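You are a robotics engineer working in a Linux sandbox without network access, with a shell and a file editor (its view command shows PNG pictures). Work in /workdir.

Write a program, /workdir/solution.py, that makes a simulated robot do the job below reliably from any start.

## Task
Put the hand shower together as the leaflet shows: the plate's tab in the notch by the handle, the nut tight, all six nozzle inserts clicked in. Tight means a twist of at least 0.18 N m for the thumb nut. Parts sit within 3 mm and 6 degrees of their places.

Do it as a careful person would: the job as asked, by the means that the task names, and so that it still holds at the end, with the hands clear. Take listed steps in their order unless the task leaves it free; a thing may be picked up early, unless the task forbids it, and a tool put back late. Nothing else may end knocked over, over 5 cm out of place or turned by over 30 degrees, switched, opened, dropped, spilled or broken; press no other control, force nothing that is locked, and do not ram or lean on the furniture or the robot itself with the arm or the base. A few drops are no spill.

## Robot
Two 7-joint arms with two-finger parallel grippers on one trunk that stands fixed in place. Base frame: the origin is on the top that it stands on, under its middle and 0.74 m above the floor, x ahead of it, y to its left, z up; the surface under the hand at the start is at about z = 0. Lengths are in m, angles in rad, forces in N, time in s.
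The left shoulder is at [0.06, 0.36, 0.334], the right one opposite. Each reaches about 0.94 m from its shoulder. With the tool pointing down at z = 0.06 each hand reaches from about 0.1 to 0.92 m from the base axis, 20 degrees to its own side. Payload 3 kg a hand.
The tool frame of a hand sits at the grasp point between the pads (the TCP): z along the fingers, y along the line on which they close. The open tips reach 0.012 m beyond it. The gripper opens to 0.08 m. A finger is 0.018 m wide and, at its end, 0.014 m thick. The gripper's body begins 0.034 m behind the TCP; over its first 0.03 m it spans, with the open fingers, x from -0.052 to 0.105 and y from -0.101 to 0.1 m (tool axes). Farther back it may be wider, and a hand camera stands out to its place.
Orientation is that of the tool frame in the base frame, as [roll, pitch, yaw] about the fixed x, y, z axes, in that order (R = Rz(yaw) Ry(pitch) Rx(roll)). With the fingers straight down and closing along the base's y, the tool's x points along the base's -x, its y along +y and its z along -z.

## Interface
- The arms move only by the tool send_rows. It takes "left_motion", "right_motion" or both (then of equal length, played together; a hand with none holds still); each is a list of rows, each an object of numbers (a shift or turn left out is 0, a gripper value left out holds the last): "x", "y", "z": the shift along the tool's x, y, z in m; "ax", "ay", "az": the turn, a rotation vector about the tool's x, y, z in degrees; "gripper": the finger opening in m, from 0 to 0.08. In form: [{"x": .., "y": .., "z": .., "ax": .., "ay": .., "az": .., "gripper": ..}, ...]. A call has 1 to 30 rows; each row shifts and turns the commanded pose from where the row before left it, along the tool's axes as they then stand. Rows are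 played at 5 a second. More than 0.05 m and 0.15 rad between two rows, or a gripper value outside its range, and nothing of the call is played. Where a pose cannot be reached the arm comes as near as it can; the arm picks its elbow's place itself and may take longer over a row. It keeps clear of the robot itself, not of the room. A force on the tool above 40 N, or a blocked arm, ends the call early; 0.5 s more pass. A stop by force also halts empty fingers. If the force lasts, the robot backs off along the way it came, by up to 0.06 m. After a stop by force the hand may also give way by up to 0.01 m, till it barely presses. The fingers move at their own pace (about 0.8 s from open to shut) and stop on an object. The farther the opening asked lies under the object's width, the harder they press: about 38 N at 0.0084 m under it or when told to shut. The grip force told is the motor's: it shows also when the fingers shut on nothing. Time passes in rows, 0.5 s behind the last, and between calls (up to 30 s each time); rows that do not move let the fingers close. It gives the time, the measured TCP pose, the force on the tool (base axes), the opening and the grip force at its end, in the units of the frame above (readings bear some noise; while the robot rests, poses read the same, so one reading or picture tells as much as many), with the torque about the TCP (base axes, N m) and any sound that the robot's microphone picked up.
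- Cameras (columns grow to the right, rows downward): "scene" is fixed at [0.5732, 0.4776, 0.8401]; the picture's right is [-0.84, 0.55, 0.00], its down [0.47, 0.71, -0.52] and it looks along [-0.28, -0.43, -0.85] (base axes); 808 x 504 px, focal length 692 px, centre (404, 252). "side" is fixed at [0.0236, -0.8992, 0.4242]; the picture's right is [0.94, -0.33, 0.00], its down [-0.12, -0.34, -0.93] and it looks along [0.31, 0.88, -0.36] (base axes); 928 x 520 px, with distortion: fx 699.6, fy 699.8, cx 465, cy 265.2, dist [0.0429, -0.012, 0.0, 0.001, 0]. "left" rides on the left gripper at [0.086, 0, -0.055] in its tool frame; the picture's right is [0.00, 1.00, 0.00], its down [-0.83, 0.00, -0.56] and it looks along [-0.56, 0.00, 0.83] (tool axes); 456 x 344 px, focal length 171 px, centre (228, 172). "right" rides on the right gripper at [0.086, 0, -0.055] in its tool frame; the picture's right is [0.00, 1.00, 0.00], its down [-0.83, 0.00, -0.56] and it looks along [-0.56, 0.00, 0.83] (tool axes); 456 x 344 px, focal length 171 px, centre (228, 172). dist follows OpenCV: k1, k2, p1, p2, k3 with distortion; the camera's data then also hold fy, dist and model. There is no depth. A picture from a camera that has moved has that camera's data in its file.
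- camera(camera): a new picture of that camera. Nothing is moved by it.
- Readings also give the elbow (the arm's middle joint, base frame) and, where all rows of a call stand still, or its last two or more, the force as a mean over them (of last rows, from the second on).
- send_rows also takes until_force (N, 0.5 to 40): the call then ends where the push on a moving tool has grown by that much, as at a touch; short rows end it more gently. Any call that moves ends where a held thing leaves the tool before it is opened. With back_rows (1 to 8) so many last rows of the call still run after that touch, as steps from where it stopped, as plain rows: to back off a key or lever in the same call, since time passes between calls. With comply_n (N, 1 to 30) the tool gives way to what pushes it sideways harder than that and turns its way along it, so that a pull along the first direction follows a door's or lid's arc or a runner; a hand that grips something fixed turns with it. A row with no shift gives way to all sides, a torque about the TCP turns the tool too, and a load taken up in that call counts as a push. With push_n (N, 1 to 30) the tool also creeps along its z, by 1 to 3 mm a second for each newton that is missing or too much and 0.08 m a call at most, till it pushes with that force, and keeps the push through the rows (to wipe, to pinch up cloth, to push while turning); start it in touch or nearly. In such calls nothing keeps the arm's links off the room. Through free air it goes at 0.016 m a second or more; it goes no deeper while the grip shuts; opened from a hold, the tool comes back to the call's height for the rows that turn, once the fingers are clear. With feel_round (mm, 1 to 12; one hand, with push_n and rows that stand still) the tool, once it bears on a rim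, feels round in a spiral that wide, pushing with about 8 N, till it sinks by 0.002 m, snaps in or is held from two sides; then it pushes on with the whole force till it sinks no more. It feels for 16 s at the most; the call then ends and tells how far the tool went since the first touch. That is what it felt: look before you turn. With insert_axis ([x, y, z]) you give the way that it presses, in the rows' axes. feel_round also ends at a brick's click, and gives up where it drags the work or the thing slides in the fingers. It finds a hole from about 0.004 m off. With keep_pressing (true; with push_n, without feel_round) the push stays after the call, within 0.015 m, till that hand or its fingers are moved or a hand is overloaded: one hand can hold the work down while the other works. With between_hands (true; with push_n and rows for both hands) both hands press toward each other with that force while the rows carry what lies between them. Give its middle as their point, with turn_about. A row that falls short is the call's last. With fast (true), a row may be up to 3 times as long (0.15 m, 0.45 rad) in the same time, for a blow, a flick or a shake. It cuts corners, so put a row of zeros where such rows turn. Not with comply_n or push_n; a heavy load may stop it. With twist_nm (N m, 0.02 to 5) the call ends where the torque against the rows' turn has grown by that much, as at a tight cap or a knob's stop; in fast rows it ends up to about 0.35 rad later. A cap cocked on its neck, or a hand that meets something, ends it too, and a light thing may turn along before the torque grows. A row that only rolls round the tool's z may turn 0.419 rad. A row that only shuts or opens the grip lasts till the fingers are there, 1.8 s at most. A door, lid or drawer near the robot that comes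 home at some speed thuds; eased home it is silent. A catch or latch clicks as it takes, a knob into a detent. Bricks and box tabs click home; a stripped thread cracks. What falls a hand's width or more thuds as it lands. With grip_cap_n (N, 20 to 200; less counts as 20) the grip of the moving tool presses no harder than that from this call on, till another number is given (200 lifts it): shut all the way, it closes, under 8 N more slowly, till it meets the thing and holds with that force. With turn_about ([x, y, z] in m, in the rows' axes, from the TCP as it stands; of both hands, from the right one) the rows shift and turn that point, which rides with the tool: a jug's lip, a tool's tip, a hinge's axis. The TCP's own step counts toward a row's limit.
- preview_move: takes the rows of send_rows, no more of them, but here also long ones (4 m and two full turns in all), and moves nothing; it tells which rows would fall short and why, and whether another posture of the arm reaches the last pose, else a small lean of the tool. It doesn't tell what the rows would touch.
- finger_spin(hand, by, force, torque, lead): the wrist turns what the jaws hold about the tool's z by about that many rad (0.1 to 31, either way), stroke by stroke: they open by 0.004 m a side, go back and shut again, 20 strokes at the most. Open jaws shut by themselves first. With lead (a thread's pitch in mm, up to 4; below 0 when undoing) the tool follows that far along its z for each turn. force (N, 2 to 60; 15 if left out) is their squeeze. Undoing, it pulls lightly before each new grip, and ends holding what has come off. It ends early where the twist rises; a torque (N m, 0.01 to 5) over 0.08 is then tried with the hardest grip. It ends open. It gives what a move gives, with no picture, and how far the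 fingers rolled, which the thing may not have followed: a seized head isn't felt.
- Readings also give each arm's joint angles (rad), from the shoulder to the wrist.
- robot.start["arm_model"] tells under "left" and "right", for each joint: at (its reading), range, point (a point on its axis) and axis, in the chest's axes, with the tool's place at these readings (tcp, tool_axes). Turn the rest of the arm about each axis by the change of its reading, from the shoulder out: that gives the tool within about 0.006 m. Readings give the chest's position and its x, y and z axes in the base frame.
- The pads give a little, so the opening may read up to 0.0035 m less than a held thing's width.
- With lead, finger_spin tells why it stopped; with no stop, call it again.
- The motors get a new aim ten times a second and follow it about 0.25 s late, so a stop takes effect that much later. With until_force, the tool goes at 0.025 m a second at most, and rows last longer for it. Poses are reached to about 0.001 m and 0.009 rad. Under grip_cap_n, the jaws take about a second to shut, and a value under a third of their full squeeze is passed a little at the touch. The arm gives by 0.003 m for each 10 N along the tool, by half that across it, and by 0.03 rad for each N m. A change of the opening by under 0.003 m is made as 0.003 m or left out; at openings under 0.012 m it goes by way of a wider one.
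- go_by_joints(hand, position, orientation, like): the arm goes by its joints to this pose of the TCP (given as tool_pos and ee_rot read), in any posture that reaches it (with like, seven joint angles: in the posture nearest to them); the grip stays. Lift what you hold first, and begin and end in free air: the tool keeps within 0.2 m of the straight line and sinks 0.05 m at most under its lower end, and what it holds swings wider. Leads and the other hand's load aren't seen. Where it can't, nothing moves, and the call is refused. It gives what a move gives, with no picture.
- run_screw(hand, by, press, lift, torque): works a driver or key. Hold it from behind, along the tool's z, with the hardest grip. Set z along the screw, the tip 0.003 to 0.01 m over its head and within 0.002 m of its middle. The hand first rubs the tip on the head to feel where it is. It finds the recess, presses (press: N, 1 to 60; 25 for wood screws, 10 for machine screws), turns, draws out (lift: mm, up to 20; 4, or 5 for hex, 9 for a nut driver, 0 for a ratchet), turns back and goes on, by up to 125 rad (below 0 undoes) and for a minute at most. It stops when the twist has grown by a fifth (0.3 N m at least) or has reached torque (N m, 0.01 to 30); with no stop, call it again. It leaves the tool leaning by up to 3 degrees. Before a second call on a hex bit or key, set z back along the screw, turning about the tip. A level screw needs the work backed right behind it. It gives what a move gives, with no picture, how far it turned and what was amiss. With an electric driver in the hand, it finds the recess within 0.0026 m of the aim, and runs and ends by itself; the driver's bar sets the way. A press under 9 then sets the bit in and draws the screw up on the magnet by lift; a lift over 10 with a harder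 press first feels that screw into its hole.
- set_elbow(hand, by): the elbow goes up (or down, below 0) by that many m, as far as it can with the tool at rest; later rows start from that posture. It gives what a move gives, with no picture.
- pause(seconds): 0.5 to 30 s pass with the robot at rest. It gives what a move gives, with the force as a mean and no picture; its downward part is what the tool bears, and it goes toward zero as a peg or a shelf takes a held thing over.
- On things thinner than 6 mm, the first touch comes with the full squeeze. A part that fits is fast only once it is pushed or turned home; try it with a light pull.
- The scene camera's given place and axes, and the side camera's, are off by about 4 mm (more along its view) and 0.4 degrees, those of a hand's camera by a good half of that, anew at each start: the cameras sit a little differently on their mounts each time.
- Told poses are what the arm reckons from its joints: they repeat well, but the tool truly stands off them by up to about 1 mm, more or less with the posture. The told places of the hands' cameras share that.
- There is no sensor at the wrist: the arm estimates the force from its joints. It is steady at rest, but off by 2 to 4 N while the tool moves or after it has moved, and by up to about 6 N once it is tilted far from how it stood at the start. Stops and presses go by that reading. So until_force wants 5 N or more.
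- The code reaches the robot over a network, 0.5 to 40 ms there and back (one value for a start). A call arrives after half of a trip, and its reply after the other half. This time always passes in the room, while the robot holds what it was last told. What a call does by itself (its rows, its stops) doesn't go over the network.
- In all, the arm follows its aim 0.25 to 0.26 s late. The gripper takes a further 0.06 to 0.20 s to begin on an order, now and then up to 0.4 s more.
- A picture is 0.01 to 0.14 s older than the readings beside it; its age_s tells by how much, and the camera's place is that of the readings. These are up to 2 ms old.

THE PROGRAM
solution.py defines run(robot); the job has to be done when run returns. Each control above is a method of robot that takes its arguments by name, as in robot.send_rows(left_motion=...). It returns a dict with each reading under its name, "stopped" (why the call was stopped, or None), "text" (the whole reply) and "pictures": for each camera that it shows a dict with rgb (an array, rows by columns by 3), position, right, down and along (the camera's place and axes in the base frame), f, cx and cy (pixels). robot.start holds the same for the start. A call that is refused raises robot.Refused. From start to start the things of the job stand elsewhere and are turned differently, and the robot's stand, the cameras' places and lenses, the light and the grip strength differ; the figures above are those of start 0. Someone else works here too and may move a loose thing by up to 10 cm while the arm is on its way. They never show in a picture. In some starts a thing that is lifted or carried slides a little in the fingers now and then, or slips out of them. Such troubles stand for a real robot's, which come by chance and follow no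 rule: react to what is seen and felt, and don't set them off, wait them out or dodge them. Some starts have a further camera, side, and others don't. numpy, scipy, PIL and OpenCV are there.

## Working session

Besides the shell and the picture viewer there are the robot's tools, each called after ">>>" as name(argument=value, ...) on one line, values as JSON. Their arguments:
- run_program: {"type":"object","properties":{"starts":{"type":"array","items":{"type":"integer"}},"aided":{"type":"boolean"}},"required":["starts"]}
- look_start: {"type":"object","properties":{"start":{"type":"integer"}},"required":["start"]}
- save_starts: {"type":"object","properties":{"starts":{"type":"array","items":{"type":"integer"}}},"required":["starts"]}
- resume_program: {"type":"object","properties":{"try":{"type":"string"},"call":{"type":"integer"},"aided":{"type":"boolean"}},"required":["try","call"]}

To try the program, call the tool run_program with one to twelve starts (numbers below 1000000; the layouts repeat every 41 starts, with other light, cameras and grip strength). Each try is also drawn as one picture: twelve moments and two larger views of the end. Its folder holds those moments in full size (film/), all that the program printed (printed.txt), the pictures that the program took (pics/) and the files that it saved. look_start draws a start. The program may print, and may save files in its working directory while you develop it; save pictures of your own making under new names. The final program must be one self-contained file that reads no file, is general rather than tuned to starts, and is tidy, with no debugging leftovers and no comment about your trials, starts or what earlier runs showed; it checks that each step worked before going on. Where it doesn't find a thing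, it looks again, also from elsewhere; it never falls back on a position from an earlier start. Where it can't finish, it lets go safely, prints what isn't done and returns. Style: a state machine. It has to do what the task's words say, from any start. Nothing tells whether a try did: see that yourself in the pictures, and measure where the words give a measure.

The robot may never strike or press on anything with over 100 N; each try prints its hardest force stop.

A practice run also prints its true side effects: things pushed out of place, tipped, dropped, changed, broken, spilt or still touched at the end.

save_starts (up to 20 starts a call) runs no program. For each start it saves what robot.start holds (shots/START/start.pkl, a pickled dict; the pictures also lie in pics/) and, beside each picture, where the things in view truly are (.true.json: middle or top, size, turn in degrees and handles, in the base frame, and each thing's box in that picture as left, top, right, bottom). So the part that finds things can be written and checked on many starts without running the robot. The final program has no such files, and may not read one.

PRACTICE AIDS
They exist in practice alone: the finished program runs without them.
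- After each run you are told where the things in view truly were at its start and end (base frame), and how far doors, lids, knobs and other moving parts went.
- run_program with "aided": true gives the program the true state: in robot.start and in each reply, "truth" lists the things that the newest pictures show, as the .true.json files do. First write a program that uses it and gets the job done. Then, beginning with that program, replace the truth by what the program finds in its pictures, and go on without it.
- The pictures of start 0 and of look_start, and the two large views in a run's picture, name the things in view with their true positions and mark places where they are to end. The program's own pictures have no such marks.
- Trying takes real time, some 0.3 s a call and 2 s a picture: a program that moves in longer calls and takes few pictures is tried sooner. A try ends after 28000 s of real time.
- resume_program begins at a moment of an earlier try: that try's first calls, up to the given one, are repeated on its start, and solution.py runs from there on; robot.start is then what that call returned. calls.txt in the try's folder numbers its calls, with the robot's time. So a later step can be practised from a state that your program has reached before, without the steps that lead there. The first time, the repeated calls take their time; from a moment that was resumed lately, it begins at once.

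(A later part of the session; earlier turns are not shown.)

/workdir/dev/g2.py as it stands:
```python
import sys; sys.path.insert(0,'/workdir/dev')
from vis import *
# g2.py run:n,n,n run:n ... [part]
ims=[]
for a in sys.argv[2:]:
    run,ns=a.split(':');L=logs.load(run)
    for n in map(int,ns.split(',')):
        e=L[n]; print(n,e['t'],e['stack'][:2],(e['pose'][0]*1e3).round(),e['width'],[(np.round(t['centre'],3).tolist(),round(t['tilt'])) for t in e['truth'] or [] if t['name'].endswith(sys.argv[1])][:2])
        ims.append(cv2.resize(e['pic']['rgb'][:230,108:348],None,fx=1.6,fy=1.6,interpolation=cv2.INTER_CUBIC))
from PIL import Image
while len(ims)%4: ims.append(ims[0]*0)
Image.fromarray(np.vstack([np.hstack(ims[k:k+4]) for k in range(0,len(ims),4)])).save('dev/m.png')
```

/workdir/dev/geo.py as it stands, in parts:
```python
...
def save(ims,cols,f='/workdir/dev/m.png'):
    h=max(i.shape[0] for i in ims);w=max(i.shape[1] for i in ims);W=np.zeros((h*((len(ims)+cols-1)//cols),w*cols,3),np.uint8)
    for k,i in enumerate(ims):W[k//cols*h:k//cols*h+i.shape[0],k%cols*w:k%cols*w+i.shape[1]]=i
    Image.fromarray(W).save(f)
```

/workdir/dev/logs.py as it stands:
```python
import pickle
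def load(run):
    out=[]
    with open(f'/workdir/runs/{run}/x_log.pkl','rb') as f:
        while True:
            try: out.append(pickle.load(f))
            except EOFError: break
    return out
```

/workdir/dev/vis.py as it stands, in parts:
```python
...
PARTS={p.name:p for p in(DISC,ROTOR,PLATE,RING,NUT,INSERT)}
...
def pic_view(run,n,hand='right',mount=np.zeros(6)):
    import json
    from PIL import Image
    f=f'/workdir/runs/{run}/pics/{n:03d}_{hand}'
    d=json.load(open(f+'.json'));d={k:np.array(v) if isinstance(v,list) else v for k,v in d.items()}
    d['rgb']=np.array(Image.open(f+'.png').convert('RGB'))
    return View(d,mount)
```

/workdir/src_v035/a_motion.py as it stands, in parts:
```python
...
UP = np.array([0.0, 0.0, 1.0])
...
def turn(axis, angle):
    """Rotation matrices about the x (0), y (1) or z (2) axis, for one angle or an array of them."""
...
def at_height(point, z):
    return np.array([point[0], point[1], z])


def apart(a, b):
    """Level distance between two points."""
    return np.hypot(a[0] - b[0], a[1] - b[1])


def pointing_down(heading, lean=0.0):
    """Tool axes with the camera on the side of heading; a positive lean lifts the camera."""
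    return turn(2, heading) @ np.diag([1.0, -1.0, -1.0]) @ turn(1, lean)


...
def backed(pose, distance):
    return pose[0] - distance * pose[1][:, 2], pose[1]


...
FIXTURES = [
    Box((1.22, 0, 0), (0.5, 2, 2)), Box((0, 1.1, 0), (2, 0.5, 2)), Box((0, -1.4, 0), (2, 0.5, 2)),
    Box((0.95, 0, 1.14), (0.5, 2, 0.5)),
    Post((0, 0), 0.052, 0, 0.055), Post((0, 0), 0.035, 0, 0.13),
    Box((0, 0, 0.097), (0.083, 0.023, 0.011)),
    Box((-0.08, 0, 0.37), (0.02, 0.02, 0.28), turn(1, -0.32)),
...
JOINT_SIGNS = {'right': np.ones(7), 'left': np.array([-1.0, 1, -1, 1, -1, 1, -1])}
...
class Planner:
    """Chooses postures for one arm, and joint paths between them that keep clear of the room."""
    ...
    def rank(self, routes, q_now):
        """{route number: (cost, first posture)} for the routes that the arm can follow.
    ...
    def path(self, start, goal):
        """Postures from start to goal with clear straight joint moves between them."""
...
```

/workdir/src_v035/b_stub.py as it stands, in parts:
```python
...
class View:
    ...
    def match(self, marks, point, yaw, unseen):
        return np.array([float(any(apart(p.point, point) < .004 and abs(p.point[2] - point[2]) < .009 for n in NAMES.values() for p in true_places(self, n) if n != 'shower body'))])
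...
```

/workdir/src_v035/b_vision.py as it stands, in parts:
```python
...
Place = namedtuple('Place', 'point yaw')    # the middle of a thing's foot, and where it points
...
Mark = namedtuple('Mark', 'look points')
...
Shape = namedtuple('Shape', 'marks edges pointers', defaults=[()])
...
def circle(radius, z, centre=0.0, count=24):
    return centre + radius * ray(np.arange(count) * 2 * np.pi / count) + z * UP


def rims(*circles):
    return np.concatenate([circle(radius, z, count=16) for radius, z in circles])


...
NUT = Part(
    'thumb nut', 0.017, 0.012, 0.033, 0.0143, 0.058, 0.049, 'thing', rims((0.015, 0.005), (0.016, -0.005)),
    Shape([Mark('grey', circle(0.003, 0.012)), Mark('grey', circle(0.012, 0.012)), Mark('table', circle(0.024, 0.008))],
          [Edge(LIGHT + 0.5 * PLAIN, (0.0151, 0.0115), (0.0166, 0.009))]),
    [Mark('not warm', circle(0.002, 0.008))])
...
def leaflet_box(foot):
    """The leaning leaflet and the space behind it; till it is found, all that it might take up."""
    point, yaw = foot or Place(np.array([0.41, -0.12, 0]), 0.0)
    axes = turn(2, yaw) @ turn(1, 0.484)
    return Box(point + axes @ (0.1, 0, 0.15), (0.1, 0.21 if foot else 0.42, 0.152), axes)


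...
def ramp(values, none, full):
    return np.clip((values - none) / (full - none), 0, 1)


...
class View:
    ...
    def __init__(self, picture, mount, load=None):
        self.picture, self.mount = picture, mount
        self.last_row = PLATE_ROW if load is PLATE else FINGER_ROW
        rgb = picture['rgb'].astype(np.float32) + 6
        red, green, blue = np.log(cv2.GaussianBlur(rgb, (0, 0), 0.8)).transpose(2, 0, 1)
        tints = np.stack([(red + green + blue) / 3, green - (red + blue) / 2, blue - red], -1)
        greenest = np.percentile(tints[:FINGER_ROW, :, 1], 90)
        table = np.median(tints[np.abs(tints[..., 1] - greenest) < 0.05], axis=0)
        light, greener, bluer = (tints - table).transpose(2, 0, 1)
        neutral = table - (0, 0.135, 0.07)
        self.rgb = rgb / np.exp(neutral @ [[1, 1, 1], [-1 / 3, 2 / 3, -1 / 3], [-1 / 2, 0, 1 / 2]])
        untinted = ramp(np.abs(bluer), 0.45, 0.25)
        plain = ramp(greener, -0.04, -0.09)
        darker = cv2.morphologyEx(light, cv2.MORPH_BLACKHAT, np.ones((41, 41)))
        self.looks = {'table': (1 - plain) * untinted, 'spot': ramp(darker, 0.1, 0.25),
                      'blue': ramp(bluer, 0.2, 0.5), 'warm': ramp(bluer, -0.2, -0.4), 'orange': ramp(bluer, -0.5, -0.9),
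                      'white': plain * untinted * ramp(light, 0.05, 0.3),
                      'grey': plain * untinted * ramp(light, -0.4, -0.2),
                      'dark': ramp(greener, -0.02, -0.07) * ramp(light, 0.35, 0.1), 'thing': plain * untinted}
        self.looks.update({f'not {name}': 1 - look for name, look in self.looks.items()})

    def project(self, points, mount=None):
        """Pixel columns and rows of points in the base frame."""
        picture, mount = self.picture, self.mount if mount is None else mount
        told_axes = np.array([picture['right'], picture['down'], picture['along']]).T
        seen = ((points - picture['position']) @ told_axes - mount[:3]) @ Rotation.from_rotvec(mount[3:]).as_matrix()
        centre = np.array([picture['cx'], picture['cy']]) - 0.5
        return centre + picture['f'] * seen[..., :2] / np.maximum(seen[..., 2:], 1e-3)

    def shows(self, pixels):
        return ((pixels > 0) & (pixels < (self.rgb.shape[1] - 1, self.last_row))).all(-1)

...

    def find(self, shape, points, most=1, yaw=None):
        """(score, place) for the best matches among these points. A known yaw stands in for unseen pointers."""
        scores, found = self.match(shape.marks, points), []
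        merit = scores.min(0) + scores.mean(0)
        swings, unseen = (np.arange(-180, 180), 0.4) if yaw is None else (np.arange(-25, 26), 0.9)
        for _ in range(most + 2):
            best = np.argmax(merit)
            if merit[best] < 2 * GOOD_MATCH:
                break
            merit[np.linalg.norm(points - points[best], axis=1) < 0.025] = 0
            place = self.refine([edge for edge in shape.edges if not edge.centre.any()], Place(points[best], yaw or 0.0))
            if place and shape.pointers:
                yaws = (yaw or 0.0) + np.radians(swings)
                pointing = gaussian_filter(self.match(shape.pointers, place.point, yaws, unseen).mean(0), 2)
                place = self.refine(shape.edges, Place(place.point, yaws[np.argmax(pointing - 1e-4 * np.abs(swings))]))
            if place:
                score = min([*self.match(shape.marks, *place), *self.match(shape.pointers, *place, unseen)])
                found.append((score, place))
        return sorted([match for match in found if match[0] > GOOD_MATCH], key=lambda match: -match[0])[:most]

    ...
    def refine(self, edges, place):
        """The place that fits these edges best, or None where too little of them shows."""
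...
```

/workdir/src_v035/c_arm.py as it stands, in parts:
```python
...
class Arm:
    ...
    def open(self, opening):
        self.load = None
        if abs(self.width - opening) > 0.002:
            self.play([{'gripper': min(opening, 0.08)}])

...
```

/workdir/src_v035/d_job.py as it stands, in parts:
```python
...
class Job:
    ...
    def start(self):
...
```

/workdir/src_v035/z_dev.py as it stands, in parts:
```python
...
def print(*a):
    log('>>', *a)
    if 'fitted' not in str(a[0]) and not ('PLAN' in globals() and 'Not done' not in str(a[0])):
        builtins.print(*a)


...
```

```bash
cd /workdir; cat > dev/k2.py <<'E'
from vis import *
import glob,collections
for r in sorted(glob.glob('/workdir/runs/0[23]*')):
    r=r.split('/')[-1]
    try: L=logs.load(r)
    except Exception as x: continue
    seen=collections.defaultdict(list)
    for e in L:
        for t in e['truth'] or []:
            if t['name'] in PARTS and t['name']!='nozzle insert' and t.get('tilt',0)>20 and t['name']!=e['load']:
                seen[t['name'],round(t['tilt']/10)*10].append(e['n'])
    if seen: print(r,{k:v[:6] for k,v in seen.items()})
E
cd dev; python3 k2.py; ls ../start0/pics
```

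```text
029_start18 {('flow disc', 70): [8, 9, 10, 11, 12, 13]}
030_start12 {('flow disc', 150): [19, 20, 21, 22, 23, 24], ('flow disc', 90): [28, 29, 30, 31, 32, 33]}
030_start20 {('flow disc', 60): [25, 26, 27, 28, 29, 30], ('flow disc', 30): [39, 40, 41, 42, 43, 44], ('flow disc', 90): [49, 50, 51, 52, 53, 54]}
031_start12 {('flow disc', 70): [8, 9, 10, 11, 12, 13], ('flow disc', 150): [30, 31, 32, 33, 34, 35], ('flow disc', 100): [40, 41, 42, 43, 44, 45], ('flow disc', 90): [48, 49, 50, 51, 52, 53], ('flow disc', 180): [56, 57, 58, 59, 60, 63], ('rotor', 110): [88, 89, 90, 91, 92, 93], ('rotor', 90): [96, 97, 98, 99, 100, 101]}
031_start20 {('flow disc', 140): [9, 10, 11, 12, 13, 14], ('flow disc', 180): [18, 19, 20, 21, 22, 23], ('rotor', 160): [51, 52, 53, 54, 55, 56]}
032_start12 {('flow disc', 150): [8, 9, 10, 11, 12, 13], ('flow disc', 100): [22, 23, 24, 25], ('flow disc', 90): [26, 27, 28, 29, 30, 31]}
032_start20 {('flow disc', 150): [9, 10, 11, 12, 13, 14], ('flow disc', 90): [19, 20, 21, 22, 23, 24], ('flow disc', 180): [72, 73, 74, 75, 76, 99], ('flow disc', 30): [77, 78, 79, 80, 81, 82], ('rotor', 20): [108, 109, 110, 111, 112, 113]}
034_start38 {('spray ring', 180): [62, 63, 64, 65, 66, 67], ('thumb nut', 180): [90, 91, 92, 93, 94, 95]}
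000_left.json
000_left.png
000_right.json
000_right.png
000_scene.json
000_scene.png
000_side.json
000_side.png
```

```bash
cd /workdir; python3 dev/g2.py '' 031_start20:18,21,52,54,2,5 034_start38:62,64,91,93,94 031_start12:57 >/dev/null; cp dev/m.png dev/m2.png; python3 - <<'E'
import sys; sys.path.insert(0,'/workdir/dev')
from vis import *
L=logs.load('034_start38')
e=L[91]
print([t for t in e['truth'] if t['name']=='thumb nut'])
L=logs.load('031_start20')
print([t for t in L[21]['truth'] if t['name']=='flow disc'])
E
```

```text
[{'name': 'thumb nut', 'centre': [0.365, 0.155, 0.006], 'size': [0.034, 0.034, 0.012], 'yaw': 105.0, 'tilt': 180, 'foot_top_z': [0.0, 0.012]}]
[{'name': 'flow disc', 'centre': [0.3, 0.25, 0.005], 'size': [0.054, 0.054, 0.009], 'yaw': 106.0, 'tilt': 180, 'foot_top_z': [0.0, 0.009]}]
```

View /workdir/dev/m2.png

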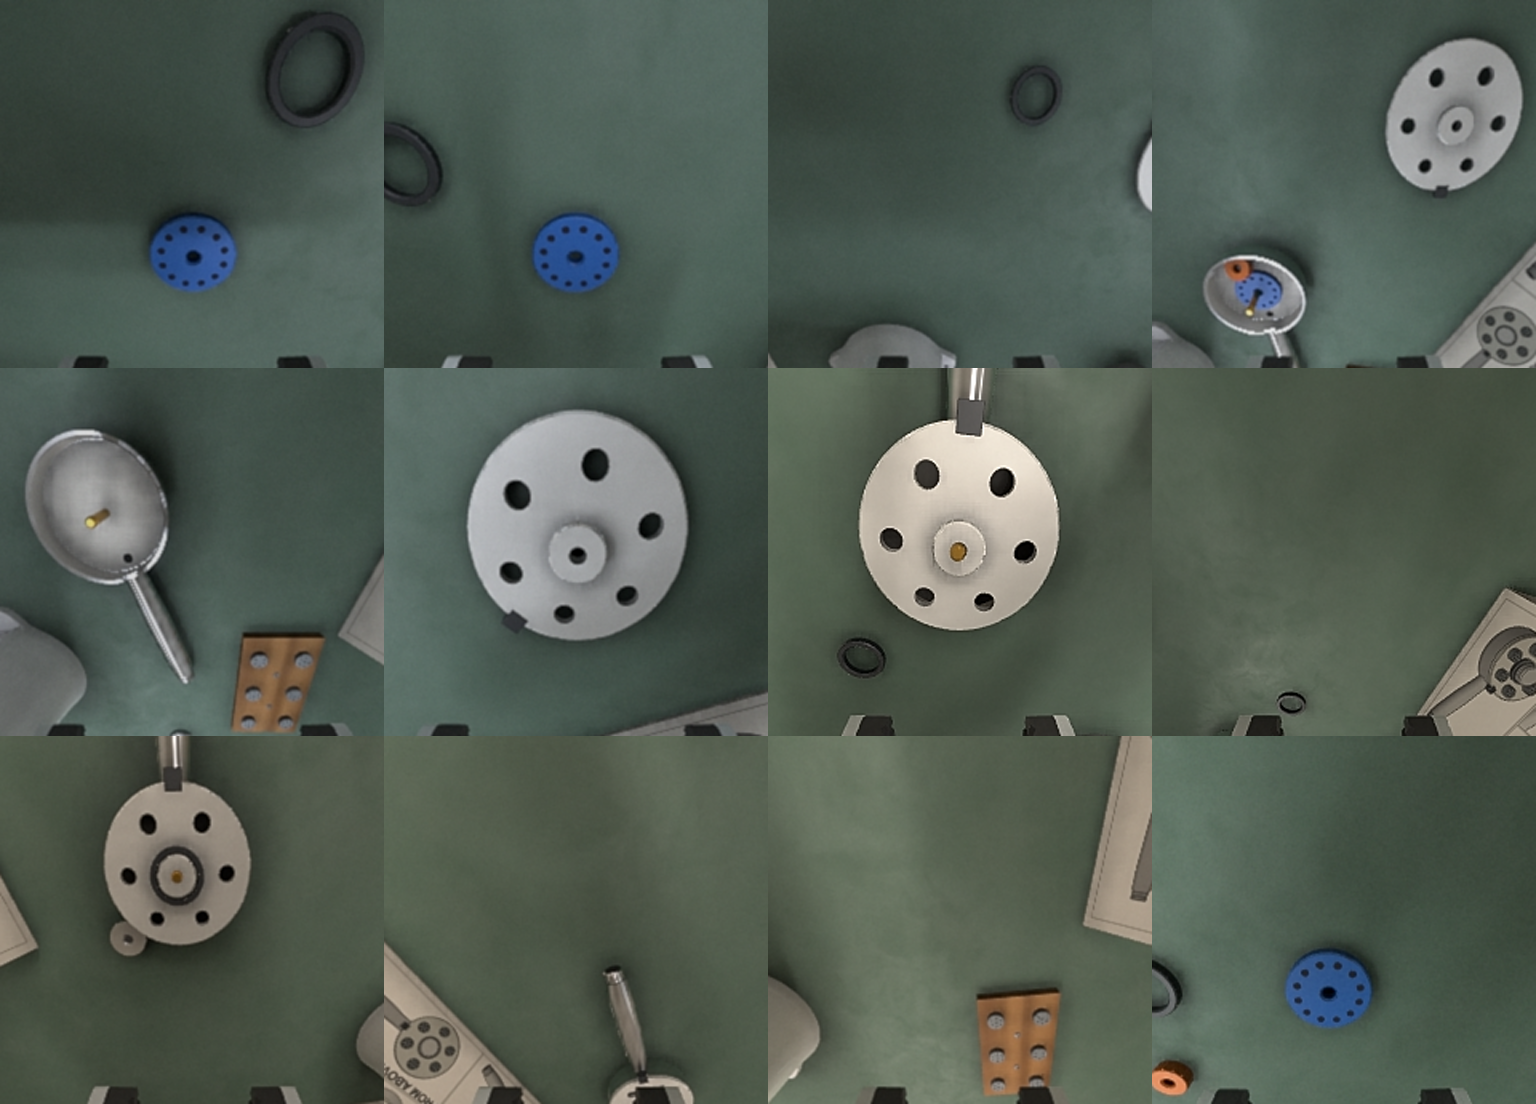

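```bash
cd /workdir; cat > dev/k3.py <<'E'
from vis import *
import glob,collections
from PIL import Image
ims={0:[],180:[]};vals={0:[],180:[]}
def add(v,p,tilt):
    px=v.project(p+.012*UP)
    d=np.linalg.norm(p-v.picture['position'])
    if not v.shows(px+(0,10)) or not v.shows(px-(20,20)) or not v.shows(px+(20,0)) or d>.33: return
    pl=v.refine(NUT.shape.edges,Place(p,0.))
    if not pl: return
    m=v.match([Mark('spot',circle(.002,.012)),Mark('spot',circle(.0025,.012)),Mark('grey',circle(.003,.012)),Mark('grey',circle(.012,.012)),Mark('thing',circle(.012,.012)),Mark('not spot',circle(.010,.012))],pl.point)
    vals[tilt].append([d,*m,apart(pl.point,p)*1e3])
    r=int(.028*171/d);c,w=px.astype(int)
    ims[tilt].append(cv2.resize(np.pad(v.picture['rgb'],((60,60),(60,60),(0,0)))[w+60-r:w+60+r,c+60-r:c+60+r],(76,76),interpolation=cv2.INTER_CUBIC))
for r in sorted(glob.glob('/workdir/runs/0[23]*'))[::-1]:
    r=r.split('/')[-1]
    try: L=logs.load(r)
    except Exception as x: continue
    M={h:([e['mount'] for e in L if e['hand']==h] or [np.zeros(6)])[-1] for h in('left','right')}
    for e in L:
        for t in e['truth'] or []:
            if t['name']=='thumb nut' and t['centre'][2]<.008 and t['tilt'] in (0,180) and (len(ims[0])<160 and e['stack'][0] in('take','looks_at') or t['tilt']):
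                if e['stack'][0]=='looks_at' and e['stack'][1]!='find_stray' and not t['tilt']: continue
                add(View(e['pic'],M[e['hand']]),at_height(t['centre'],0),t['tilt'])
for n in (238,240,299): add(pic_view('035_start78',n),np.array([.15,-.512,0]),180)
for k in vals:
    v=np.array(vals[k]);print(k,len(v));print(np.percentile(v,[0,5,50,95,100],axis=0))
A=ims[0][:120]+ims[180][:60]
A+=[A[0]*0]*(-len(A)%20)
Image.fromarray(np.vstack([np.hstack(A[k:k+20]) for k in range(0,len(A),20)])).save('m.png')
E
cd dev; python3 k3.py
```

```text
0 94
[[0.15 0.   0.   1.   1.   1.   0.34 0.14]
 [0.17 0.   0.   1.   1.   1.   0.43 0.2 ]
 [0.17 0.27 0.3  1.   1.   1.   0.77 0.93]
 [0.3  1.   1.   1.   1.   1.   1.   2.79]
 [0.33 1.   1.   1.   1.   1.   1.   4.77]]
180 60
[[0.15 0.4  0.36 0.36 0.89 1.   0.38 0.53]
 [0.16 0.66 0.62 0.43 0.91 1.   0.68 0.61]
 [0.17 0.94 0.83 0.59 1.   1.   0.92 1.67]
 [0.29 1.   1.   0.88 1.   1.   1.   3.46]
 [0.32 1.   1.   1.   1.   1.   1.   4.25]]
```

View /workdir/dev/m.png

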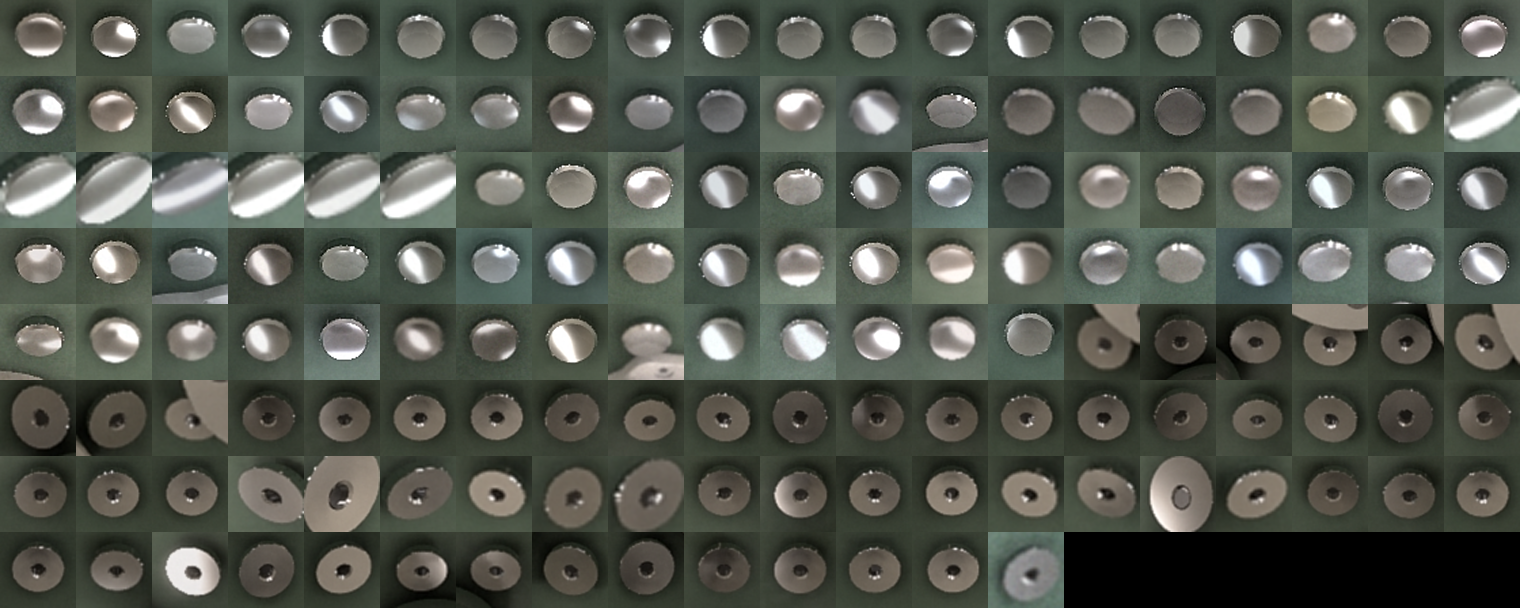

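```bash
cd /workdir; python3 - <<'E'
p='src/b_vision.py'; s=open(p).read()
s=s.replace('''    def find(self, shape, points, most=1, yaw=None):''','''    def pit(self, point):
        """By how much a face is darker at this point than anywhere round about, as it is at a hole."""
        middle, about = (map_coordinates(self.light, self.project(circle(radius, 0, point)).T[::-1], order=1)
                         for radius in (0.002, 0.009))
        return about.min() - np.median(middle)

    def find(self, shape, points, most=1, yaw=None):''')
s=s.replace('''        light, greener, bluer = (tints - table).transpose(2, 0, 1)
''','''        self.light, greener, bluer = (tints - table).transpose(2, 0, 1)
''')
s=s.replace("cv2.morphologyEx(light,","cv2.morphologyEx(self.light,").replace("ramp(light,","ramp(self.light,")
open(p,'w').write(s)
E
sed -i 's/vals\[tilt\].append(\[d,\*m,/vals[tilt].append([d,v.pit(pl.point+.012*UP),*m,/; s/Mark(.grey.,circle(.003,.012))/Mark("grey",circle(.007,.012))/' dev/k3.py; cd dev; python3 k3.py; cat h4.py
```

```text
0 94
[[ 0.15 -0.89  0.    0.    1.    1.    1.    0.34  0.14]
 [ 0.17 -0.82  0.    0.    1.    1.    1.    0.43  0.2 ]
 [ 0.17 -0.18  0.27  0.3   1.    1.    1.    0.77  0.93]
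 [ 0.3  -0.04  1.    1.    1.    1.    1.    1.    2.79]
 [ 0.33  0.    1.    1.    1.    1.    1.    1.    4.77]]
180 60
[[ 0.15 -0.15  0.4   0.36  0.81  0.89  1.    0.38  0.53]
 [ 0.16  0.02  0.66  0.62  0.88  0.91  1.    0.68  0.61]
 [ 0.17  0.38  0.94  0.83  1.    1.    1.    0.92  1.67]
 [ 0.29  0.72  1.    1.    1.    1.    1.    1.    3.46]
 [ 0.32  0.92  1.    1.    1.    1.    1.    1.    4.25]]
import sys,os,pickle,glob; sys.path.insert(0,'/workdir/dev')
os.environ['OMP_NUM_THREADS']='1'
import logs,time
exec(compile(''.join(open(f'/workdir/src/{f}.py').read() for f in ('a_motion','b_vision','c_arm','d_job')),'sol','exec'))
np.set_printoptions(precision=2,suppress=True,linewidth=200)
PARTS={p.name:p for p in(DISC,ROTOR,PLATE,RING,NUT,INSERT)}
ALL=[DISC, ROTOR, PLATE, RING, NUT] + [INSERT] * 6
def collect(runs):
    C=[]
    for run in runs:
        L=logs.load(run); G=[]; last=None
        ins={tuple(np.round(t['centre'],3)) for e in L if e['left']>=7 for t in e['truth'] or [] if t['name']=='nozzle insert'}
        ins=list(ins) or list({tuple(np.round(t['centre'],3)) for e in L for t in e['truth'] or [] if t['name']=='nozzle insert' and abs(t['centre'][2]-.015)<.001})
        for e in L+[None]:
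            ok=e and e['stack'][:2]==['looks_at','find_stray']
            if G and (not ok or len(G)==4):
                c=np.mean([g['pose'][0] for g in G],0); name=G[0]['part']
                ts=sorted([t for g in G for t in g['truth'] or [] if t['name']==name],key=lambda t:apart(t['centre'],c))
                if ts and len(G)>1 and apart(ts[0]['centre'],c)<.08:
                    t=ts[0]; key=(tuple(np.round(t['centre'],2)),round(t['tilt']/10))
                    if key!=last: C.append((run,G,t,c,ins))
                    last=key
                G=[]
            if ok: G.append(e)
    return C
def one(case):
    run,G,t,c,ins=case; e=G[0]; part=PARTS[e['part']]
    J=Job.__new__(Job); J.head=Place(*e['head']); J.to_fit=ALL[-e['left']:]; J.empty_holes=e['empty']; J.board=find_board([Place(np.array(p),0) for p in ins]) if len(ins)>3 else None
    S=J.head_solids()+([J.board] if J.board else [])
    V=[View(g['pic'],g['mount']) for g in G]
    tc=np.array(t['centre']); onhead=apart(tc,J.head.point)<.07
    near,reach=(J.head.point,.075) if onhead and e['pose'][0][2]>.12 else (tc+[.006,-.005,0],.03)
    look='spot' if part.look=='thing' and apart(tc,J.head.point)<.055 else part.look
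    t0=time.time(); lie=how_it_lies(V,part,look,near,reach,S)
    axis=turn(2,lie.yaw)@turn(1,lie.tilt)@UP
    mid=lie.middle+axis*{INSERT:-.004,PLATE:-.0065}.get(part,0)
    return f"{run} {e['n']:3d}+{len(G)} {part.name:13s} head {apart(tc,J.head.point)*1e3:4.0f} z {tc[2]*1e3:3.0f} tilt {t['tilt']:3.0f} | {lie.score:.2f} tilt {np.degrees(lie.tilt):3.0f} floor {lie.floor*1e3:4.1f} off {((tc-mid)*1e3).round(1)} {time.time()-t0:.0f}s"
if __name__=='__main__':
    from multiprocessing import Pool
    pat=sys.argv[1]
    if len(sys.argv)>2: ASLANT=float(sys.argv[2])
    C=collect(sorted(os.path.basename(r) for r in glob.glob('/workdir/runs/'+pat) if os.path.exists(r+'/x_log.pkl')))
    with Pool(os.cpu_count()) as P:
        for r in P.imap(one,C): print(r,flush=True)
```

```bash
cd /workdir; python3 - <<'E'
p='src/b_vision.py'; s=open(p).read()
s=s.replace("rims((0.015, 0.005), (0.016, -0.005))","rims((0.0155, 0.0055), (0.008, -0.0055))")
s=s.replace("Shape([Mark('grey', circle(0.003, 0.012)), Mark('grey', circle(0.012, 0.012))","Shape([Mark('grey', circle(0.007, 0.012)), Mark('grey', circle(0.012, 0.012))")
open(p,'w').write(s)
E
sed -i 's/^    with Pool/    C=[c for c in C if len(sys.argv)<3 or sys.argv[2] in c[1][0]["part"]]\n    with Pool/; /ASLANT/d' dev/h4.py; python3 dev/h4.py '03*' nut
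```

```text
034_start37  84+4 thumb nut     head  177 z   6 tilt   0 | 0.78 tilt  49 floor  0.0 off [-0.2 -0.3 -3.7] 2s
034_start37  96+4 thumb nut     head  147 z   6 tilt   0 | 0.78 tilt   0 floor  0.9 off [-1.1  0.3 -0.4] 2s
034_start37 100+4 thumb nut     head  139 z   6 tilt   0 | 0.79 tilt  11 floor -0.4 off [-0.1 -0.1 -0.5] 2s
034_start38  96+4 thumb nut     head   80 z   6 tilt 180 | 0.77 tilt  90 floor  0.0 off [-3.8 -1.  -9.5] 2s
034_start38 105+4 thumb nut     head  142 z   6 tilt 180 | 0.78 tilt  64 floor  0.6 off [-0.   1.3 -6.1] 2s
034_start38 109+4 thumb nut     head  140 z   6 tilt 180 | 0.78 tilt  90 floor -0.4 off [ 0.9  0.4 -9.1] 2s
034_start38 113+4 thumb nut     head  144 z   6 tilt 180 | 0.77 tilt  90 floor -0.0 off [ 0.8 -2.3 -9.5] 2s
034_start38 117+4 thumb nut     head  135 z   6 tilt 180 | 0.78 tilt  90 floor -0.4 off [-0.6 -0.8 -9.1] 2s
034_start38 121+4 thumb nut     head  144 z   6 tilt 180 | 0.79 tilt  60 floor -0.4 off [-1.6 -1.3 -4.4] 2s
034_start38 135+4 thumb nut     head  113 z   6 tilt 180 | 0.77 tilt  90 floor  0.1 off [ 2.7  1.  -9.6] 2s
034_start38 148+4 thumb nut     head  142 z   6 tilt 180 | 0.77 tilt  90 floor  0.1 off [ 1.8  2.2 -9.6] 2s
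034_start38 156+4 thumb nut     head  113 z   6 tilt 180 | 0.78 tilt  90 floor  0.1 off [-5.2  0.1 -9.6] 2s
034_start38 160+4 thumb nut     head   87 z   6 tilt 180 | 0.77 tilt  90 floor -0.4 off [ 3.1  0.7 -9.1] 2s
034_start38 168+4 thumb nut     head  145 z   6 tilt 180 | 0.78 tilt  90 floor  0.8 off [ -3.6   2.  -10.3] 2s
```

```bash
cd /workdir; cat > dev/k4.py <<'E'
from vis import *
from PIL import Image
rows=[]
for run,n0 in (('034_start37',84),('034_start37',96),('034_start38',105),('034_start38',109)):
    L=logs.load(run);row=[]
    for e in L[n0:n0+4]:
        v=View(e['pic'],e['mount']);t=[t for t in e['truth'] if t['name']=='thumb nut'][0];c=np.array(t['centre'])
        px=v.project(c).astype(int);r=32;k=3
        for im in (v.picture['rgb'],(np.repeat(v.looks['thing'][...,None],3,2)*255).astype(np.uint8)):
            im=cv2.resize(np.pad(im,((60,60),(60,60),(0,0)))[px[1]+60-r:px[1]+60+r,px[0]+60-r:px[0]+60+r],None,fx=k,fy=k,interpolation=cv2.INTER_NEAREST)
            for z,col in ((.006,(255,0,0)),(-.006,(0,128,255))):
                for q in v.project(c+circle(.0165,z,count=16)): cv2.circle(im,tuple(((q-px+r+.5)*k).astype(int).tolist()),1,col,-1)
            row.append(im)
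    rows.append(np.hstack(row))
Image.fromarray(np.vstack(rows)).save('m.png')
E
cd dev; python3 k4.py
```

```text
(no output)
```

View /workdir/dev/m.png

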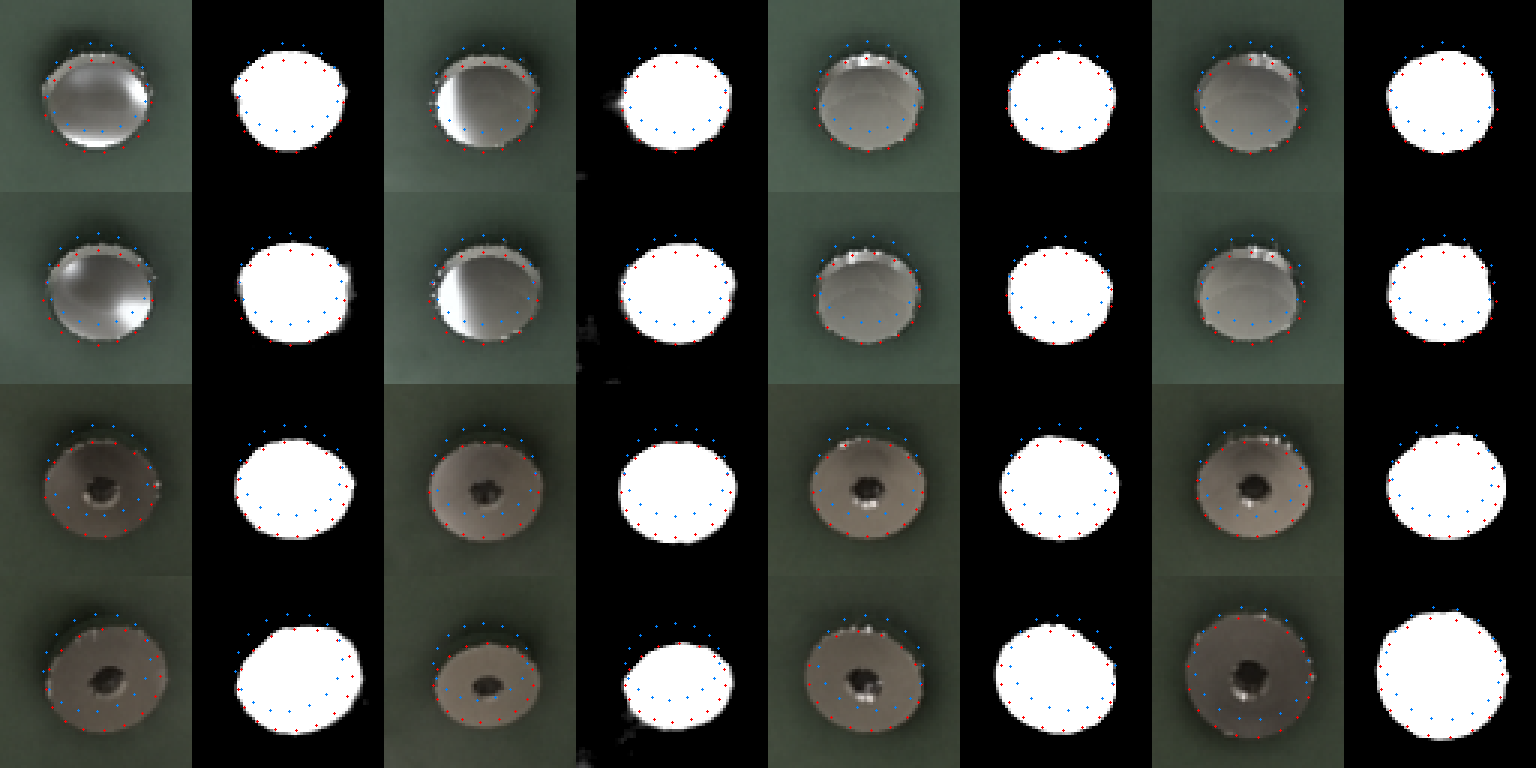

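```bash
cd /workdir; for r in "(0.0172, 0.0045), (0.008, -0.0055)" "(0.0178, 0.004), (0.012, -0.0055)"; do python3 - "$r" <<'E'
import sys,re
p='src/b_vision.py'; s=open(p).read()
s=re.sub(r"(0.058, 0.049, 'thing', rims\().*\),\n",lambda m:m.group(1)+sys.argv[1]+"),\n",s)
open(p,'w').write(s)
E
grep -n "0.058, 0.049" src/b_vision.py; python3 dev/h4.py '03*' nut | cut -c30-; done
```

```text
83:    'thumb nut', 0.017, 0.012, 0.033, 0.0143, 0.058, 0.049, 'thing', rims((0.0172, 0.0045), (0.008, -0.0055)),
   head  177 z   6 tilt   0 | 0.90 tilt   0 floor -0.5 off [ 0.  -0.5  1. ] 2s
   head  147 z   6 tilt   0 | 0.89 tilt   0 floor -0.7 off [-0.8  0.   1.2] 2s
   head  139 z   6 tilt   0 | 0.90 tilt   0 floor -0.7 off [-1.   0.   1.2] 2s
   head   80 z   6 tilt 180 | 0.85 tilt   0 floor  2.4 off [-0.   0.5 -1.9] 2s
   head  142 z   6 tilt 180 | 0.88 tilt   0 floor  1.8 off [ 0.4  0.7 -1.3] 2s
   head  140 z   6 tilt 180 | 0.88 tilt   0 floor  1.9 off [-0.2  0.9 -1.4] 2s
   head  144 z   6 tilt 180 | 0.89 tilt   0 floor  1.8 off [-0.2  0.9 -1.3] 2s
   head  135 z   6 tilt 180 | 0.90 tilt   0 floor  1.6 off [-1.   0.6 -1.1] 2s
   head  144 z   6 tilt 180 | 0.90 tilt   0 floor  1.5 off [-0.4  0.4 -1. ] 2s
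   head  113 z   6 tilt 180 | 0.88 tilt   0 floor  1.3 off [-0.2  0.4 -0.8] 2s
   head  142 z   6 tilt 180 | 0.90 tilt   0 floor  1.8 off [-0.6  1.  -1.3] 2s
   head  113 z   6 tilt 180 | 0.82 tilt   0 floor  1.7 off [-0.2 -0.  -1.2] 2s
   head   87 z   6 tilt 180 | 0.88 tilt   0 floor  1.5 off [-0.4  0.9 -1. ] 2s
   head  145 z   6 tilt 180 | 0.87 tilt   2 floor  1.2 off [-0.4  0.4 -0.9] 2s
83:    'thumb nut', 0.017, 0.012, 0.033, 0.0143, 0.058, 0.049, 'thing', rims((0.0178, 0.004), (0.012, -0.0055)),
   head  177 z   6 tilt   0 | 0.84 tilt   0 floor -0.4 off [ 0.7 -0.8  0.9] 2s
   head  147 z   6 tilt   0 | 0.85 tilt   0 floor -0.5 off [-1.1  0.7  1. ] 2s
   head  139 z   6 tilt   0 | 0.86 tilt   0 floor -0.4 off [-1.5  0.7  0.9] 2s
   head   80 z   6 tilt 180 | 0.84 tilt   0 floor  2.2 off [-0.2  1.  -1.7] 2s
   head  142 z   6 tilt 180 | 0.87 tilt   4 floor  0.7 off [ 0.4  0.9 -1. ] 2s
   head  140 z   6 tilt 180 | 0.84 tilt   4 floor  1.0 off [-0.8  1.  -1.3] 2s
   head  144 z   6 tilt 180 | 0.88 tilt   3 floor  1.1 off [-0.1  1.3 -1.2] 2s
   head  135 z   6 tilt 180 | 0.84 tilt   3 floor  0.9 off [-0.9  1.2 -1. ] 2s
   head  144 z   6 tilt 180 | 0.87 tilt   5 floor  0.5 off [-0.3  0.1 -1.1] 2s
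   head  113 z   6 tilt 180 | 0.89 tilt   4 floor  1.2 off [-0.3  0.5 -1.6] 2s
   head  142 z   6 tilt 180 | 0.86 tilt   2 floor  1.3 off [-0.8  0.4 -1.2] 2s
   head  113 z   6 tilt 180 | 0.82 tilt   3 floor  1.8 off [-0.7  0.5 -2. ] 2s
   head   87 z   6 tilt 180 | 0.85 tilt   0 floor  1.1 off [-0.5  1.6 -0.6] 2s
   head  145 z   6 tilt 180 | 0.86 tilt   4 floor  0.9 off [ 0.2  0.3 -1.2] 2s
```

```bash
cd /workdir; python3 - <<'E'
import sys,re
p='src/b_vision.py'; s=open(p).read()
s=re.sub(r"(0.058, 0.049, 'thing', rims\().*\),\n",lambda m:m.group(1)+"(0.0172, 0.0045), (0.008, -0.0055)),\n",s)
open(p,'w').write(s)
E
cat dev/fk.sh src/b_stub.py; cat dev/fake.py; ls shots | tr '\n' ' '
```

```text
cd /workdir; A=$(seq $1 2 $2); B=$(seq $(($1+1)) 2 $2)
(OMP_NUM_THREADS=1 python dev/fake.py $A > /tmp/fa.txt 2>&1 &  OMP_NUM_THREADS=1 python dev/fake.py $B > /tmp/fb.txt 2>&1; wait); cat /tmp/fa.txt /tmp/fb.txt | cut -c1-330

TRUTH = []
class View:
    def __init__(self, picture, mount, load=None):
        self.truth, self.mount = list(TRUTH), mount
    def match(self, marks, point, yaw, unseen):
        return np.array([float(any(apart(p.point, point) < .004 and abs(p.point[2] - point[2]) < .009 for n in NAMES.values() for p in true_places(self, n) if n != 'shower body'))])
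NAMES = {id(p.shape): p.name for p in (DISC, ROTOR, PLATE, RING, NUT, INSERT)}
def true_places(view, name):
    out = []
    for t in view.truth:
        if t['name'] == name:
            yaw = np.radians(t['yaw'])
            back = {'shower body': 0.073, 'face plate': 0.0035}.get(name, 0)
            p = at_height(np.array(t['centre']) - back * ray(yaw), t['foot_top_z'][0])
            if name == 'leaflet':
                yaw += np.pi / 2
                p = p - 0.0965 * ray(yaw)
            out.append(Place(p, yaw))
    return out
def sight(view, shape, guess, reach):
    near = [p for p in true_places(view, NAMES.get(id(shape), 'shower body')) if apart(p.point, guess.point) < reach and abs(p.point[2] - guess.point[2]) < 0.009]
    return min(near, key=lambda p: apart(p.point, guess.point)) if near else None
def scan(views, shape, foot=0.0, most=1, keep_off=()):
    return [p for v in views[:1] for p in true_places(v, NAMES.get(id(shape), 'shower body')) if p.point[2] < 0.01][:most]
def find_leaflet(views):
    return true_places(views[0], 'leaflet')[0]
def fit_mount(views, shape, places):
    return np.zeros(6), places[-1]
# kinematic stand-in for the robot, to exercise planning and the state machine offline
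import sys,time,io,contextlib,traceback;sys.path.insert(0,'/workdir/dev')
from sum2 import truth
import pickle,numpy as np
def build():
    G={}
    exec(compile(''.join(open(f'/workdir/src/{f}.py').read() for f in ('a_motion','b_vision','b_stub','c_arm','d_job')),'sol','exec'),G);return G
class Fake:
    class Refused(Exception):pass
    def __init__(s,G,n):
        n0,n=n,n%41;s.G=G;d=pickle.load(open(f'/workdir/shots/{n}/start.pkl','rb'));s.start=d
        s.T=[dict(t) for t in truth(n)]
        if not any(t['name']=='flow disc' for t in s.T): s.T.append(dict(name='flow disc',centre=[.13,-.05,.005],yaw=0,tilt=0,foot_top_z=[0,.009]))
        ins=[t for t in s.T if t['name']=='nozzle insert']
        if len(ins)<6:
            s.T=[t for t in s.T if t not in ins];x=min(t['centre'][0] for t in ins) if ins else .349;y=max(t['centre'][1] for t in ins) if ins else -.3
            s.T+=[dict(name='nozzle insert',centre=[x+.052*i,y-.055*j,.015],yaw=0,tilt=0,foot_top_z=[.006,.023]) for i in(0,1) for j in(0,1,2)]
        if n0>40:
            rng=np.random.default_rng(n0);RAD={'flow disc':.027,'rotor':.014,'face plate':.056,'spray ring':.02,'thumb nut':.017,'shower body':.13,'nozzle insert':.04}
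            for t in s.T:
                if t['name'] in('nozzle insert','leaflet'):continue
                for k in range(50):
                    a=rng.uniform(0,6.3);c=np.array(t['centre'])+rng.uniform(.03,.1)*np.array([np.cos(a),np.sin(a),0])
                    lf=[u for u in s.T if u['name']=='leaflet'][0]
                    if all(np.hypot(*(c-u['centre'])[:2])>RAD[t['name']]+RAD[u['name']]+.02 for u in s.T if u is not t and u['name'] in RAD) and c[0]>.08 and c[0]+min(RAD[t['name']],.056)<lf['centre'][0]-.12 and min(np.hypot(c[0]-.06,abs(c[1])-.36)-.11,np.hypot(c[0],c[1])-.06)>min(RAD[t['name']],.07):
                        t['centre']=c;break
        s.P={h:G['Planner'](h,d['arm_model'][h]) for h in('left','right')}
        s.q={h:np.array(d[h+'_joint angles'])*G['JOINT_SIGNS'][h] for h in s.P};s.w={h:.08 for h in s.P};s.held={h:None for h in s.P};s.t=0;s.shut=dict(left=0,right=0);s.hist=[];s.calls=0;s.pics=0
    def reply(s,text='',stopped=None):
        r=dict(t=round(s.t,1),text=text,stopped=stopped);s.calls+=1
        for h in s.P:
            p,R=s.P[h].tool_pose(s.q[h]);r[h+'_tool_pos']=p;r[h+'_ee_rot']=s.G['Rotation'].from_matrix(R).as_euler('xyz');r[h+'_width']=s.w[h];r[h+'_joint angles']=s.q[h]*s.G['JOINT_SIGNS'][h];r[h+'_force']=[0,0,0];r[h+'_finger_force']=30*s.shut[h]
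        return r
    def setq(s,h,q):
        p0,R0=s.P[h].tool_pose(s.q[h]);s.q[h]=q;s.hist.append((h,q));p,R=s.P[h].tool_pose(q);t=s.held[h]
        if t and not(t['name']=='thumb nut' and t.get('on')):
            group=[t]
            if t['name']=='spray ring' and t.get('on'): group=[u for u in s.T if u.get('on') or u['name']=='shower body']
            for u in group:
                c0=np.array(u['centre']);c=p+R@R0.T@(c0-p0) if len(group)==1 else c0+(p-p0)*[1,1,0];u['centre']=c;u['foot_top_z']=[z+c[2]-c0[2] for z in u['foot_top_z']]
                if len(group)==1:D=R@R0.T;u['yaw']+=np.degrees(np.arctan2(D[1,0],D[0,0]))
    def send_rows(s,left_motion=None,right_motion=None,until_force=None,push_n=None,twist_nm=None,**k):
        G=s.G;h='left' if left_motion else 'right';p,R=s.P[h].tool_pose(s.q[h]);s.t+=1
        for r in [] if until_force==22 else left_motion or right_motion:
            s.t+=.2;p=p+R@[r.get(a,0) for a in'xyz'];R=R@G['Rotation'].from_rotvec([r.get(a,0) for a in('ax','ay','az')],degrees=True).as_matrix()
            q,m=G['follow'](s.P[h].shoulder,s.q[h][None],p[None],R[None]);s.setq(h,np.clip(q[0],*s.P[h].limits.T))
            if 'gripper' in r:
                s.t+=1;s.shut[h]=r['gripper']==0
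                if r['gripper']>0:
                    s.w[h]=r['gripper']
                    if s.held[h] and s.held[h]['centre'][2]>.012 and s.held[h]['foot_top_z'][0]>.008:s.held[h]['on']=True
                    s.held[h]=None
                else:
                    c=[t for t in s.T if np.hypot(*(np.array(t['centre'])-p)[:2])<.012 and abs(t['centre'][2]-p[2])<.02 and not(t.get('on') and t['name'] not in('spray ring','thumb nut'))];c.sort(key=lambda t:-t['centre'][2])
                    if c:s.held[h]=c[0];s.w[h]={p.name:p.width for p in(G[k] for k in('DISC','ROTOR','PLATE','RING','NUT','INSERT'))}[c[0]['name']]
                    else:s.w[h]=.026 if h=='right' else 0
        return s.reply('heard: snap' if until_force==22 else '','twist' if twist_nm==.3 else None)
    def go_by_joints(s,hand,position,orientation,like):
        G=s.G;q,m=G['follow'](s.P[hand].shoulder,(np.array(like)*G['JOINT_SIGNS'][hand])[None],np.array([position]),G['Rotation'].from_euler('xyz',orientation).as_matrix()[None])
        s.t+=1+np.abs(q[0]-s.q[hand]).max()/.75;s.setq(hand,q[0]);return s.reply()
    def preview_move(s,**k):return dict(text='every row is in reach')
    def finger_spin(s,hand,**k):
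        s.held[hand]['on']=True;s.held[hand]=None;s.t+=170;s.w[hand]=.042;r=s.reply('',"the twist rose");r['fingers rolled']=30;return r
    def camera(s,camera):
        s.G['TRUTH'][:]=[dict(t) for t in s.T];s.pics+=1;return dict(pictures={camera:None},truth=s.G['TRUTH'])
if __name__=='__main__':
    G=build()
    for n in map(int,sys.argv[1:]):
        r=Fake(G,n);out=io.StringIO();t=time.time()
        with contextlib.redirect_stdout(out):
            try:G['run'](r)
            except Exception:traceback.print_exc(file=out)
        L=[l for l in out.getvalue().split('\n') if l and 'fitted' not in l and 'snap' not in l]
        if L==['The hand shower is put together.']: print(n,end=' ',flush=True);continue
        print('\n',n,f'cpu {time.time()-t:.0f} sim {r.t:.0f}',len(L),[l[:70] for l in dict.fromkeys(L)][-4:],[(t['name'][-5:],np.round(t['centre'][:2],2).tolist()) for t in r.T if not t.get('on') and t['name'][-3:] not in('ert','let')][:3] if 'put together' not in L[-1] else '',flush=True)
0 1 10 11 12 13 14 15 16 17 18 19 2 20 21 22 23 24 25 26 27 28 29 3 30 31 32 33 34 35 36 37 38 39 4 40 41 42 43 5 6 7 8 9 
```

```bash
cd /workdir; cat > dev/k5.py <<'E'
import sys,pickle; sys.path.insert(0,'/workdir/dev')
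exec(compile(''.join(open(f'/workdir/src/{f}.py').read() for f in ('a_motion','b_vision','c_arm','d_job')),'sol','exec'))
np.set_printoptions(precision=2,suppress=True,linewidth=200)
d=pickle.load(open('/workdir/shots/0/start.pkl','rb'))
P={h:Planner(h,d['arm_model'][h]) for h in('left','right')}
for h,p in P.items():
    p.obstacles=FIXTURES+[leaflet_box(Place(np.array([.43,-.15,0]),0.))]+P['left' if h=='right' else 'right'].base;p.opening=.053
rolls=np.radians(np.arange(0,360,45))
for M in [(x,0,z) for x in(.25,.33,.4) for z in(.17,.25,.35)]:
    out=[]
    for h,hd in(('right',np.pi/2),('left',-np.pi/2)):
        q=np.array(d[h+'_joint angles'])*JOINT_SIGNS[h]
        routes=[]
        for r in rolls:
            pose=(np.array(M),pointing_down(hd,np.pi/2)@turn(2,r));routes.append([backed(pose,.07),pose])
        f=P[h].rank(routes,q);out.append([round(f[k][0],1) if k in f else '-' for k in range(8)])
    print(M,*[' '.join(map(str,o))+' |' for o in out])
E
python3 dev/k5.py
```

```text
(0.25, 0, 0.17) - - - - - - 4.7 - | 3.3 4.6 - 3.8 - - - - |
(0.25, 0, 0.25) 3.6 3.5 3.6 3.6 - 4.3 3.5 3.5 | - - - - - - - - |
(0.25, 0, 0.35) - - - - - - - - | - - - - - - - - |
(0.33, 0, 0.17) 0.9 0.9 1.1 3.1 1.2 0.9 0.9 0.9 | 0.9 0.9 0.9 1.2 1.5 2.8 1.1 0.9 |
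(0.33, 0, 0.25) 1.0 1.1 2.1 - 1.3 1.1 1.0 1.0 | 1.1 1.0 1.1 1.2 1.7 - - 1.1 |
(0.33, 0, 0.35) 1.1 1.2 2.0 1.6 1.3 1.1 1.1 1.1 | 1.2 1.1 1.1 1.3 1.5 1.9 - 1.2 |
(0.4, 0, 0.17) 1.7 2.1 2.4 3.6 2.0 2.1 0.9 1.1 | 1.7 0.8 0.8 2.3 2.2 3.9 2.3 2.1 |
(0.4, 0, 0.25) 1.4 1.3 2.7 2.1 1.6 1.3 0.8 1.2 | 1.3 0.8 1.3 1.6 1.7 2.5 - 1.4 |
(0.4, 0, 0.35) 0.8 0.9 1.9 1.4 1.0 0.8 0.8 0.8 | 0.8 0.8 0.8 1.0 1.2 1.6 - 0.9 |
```

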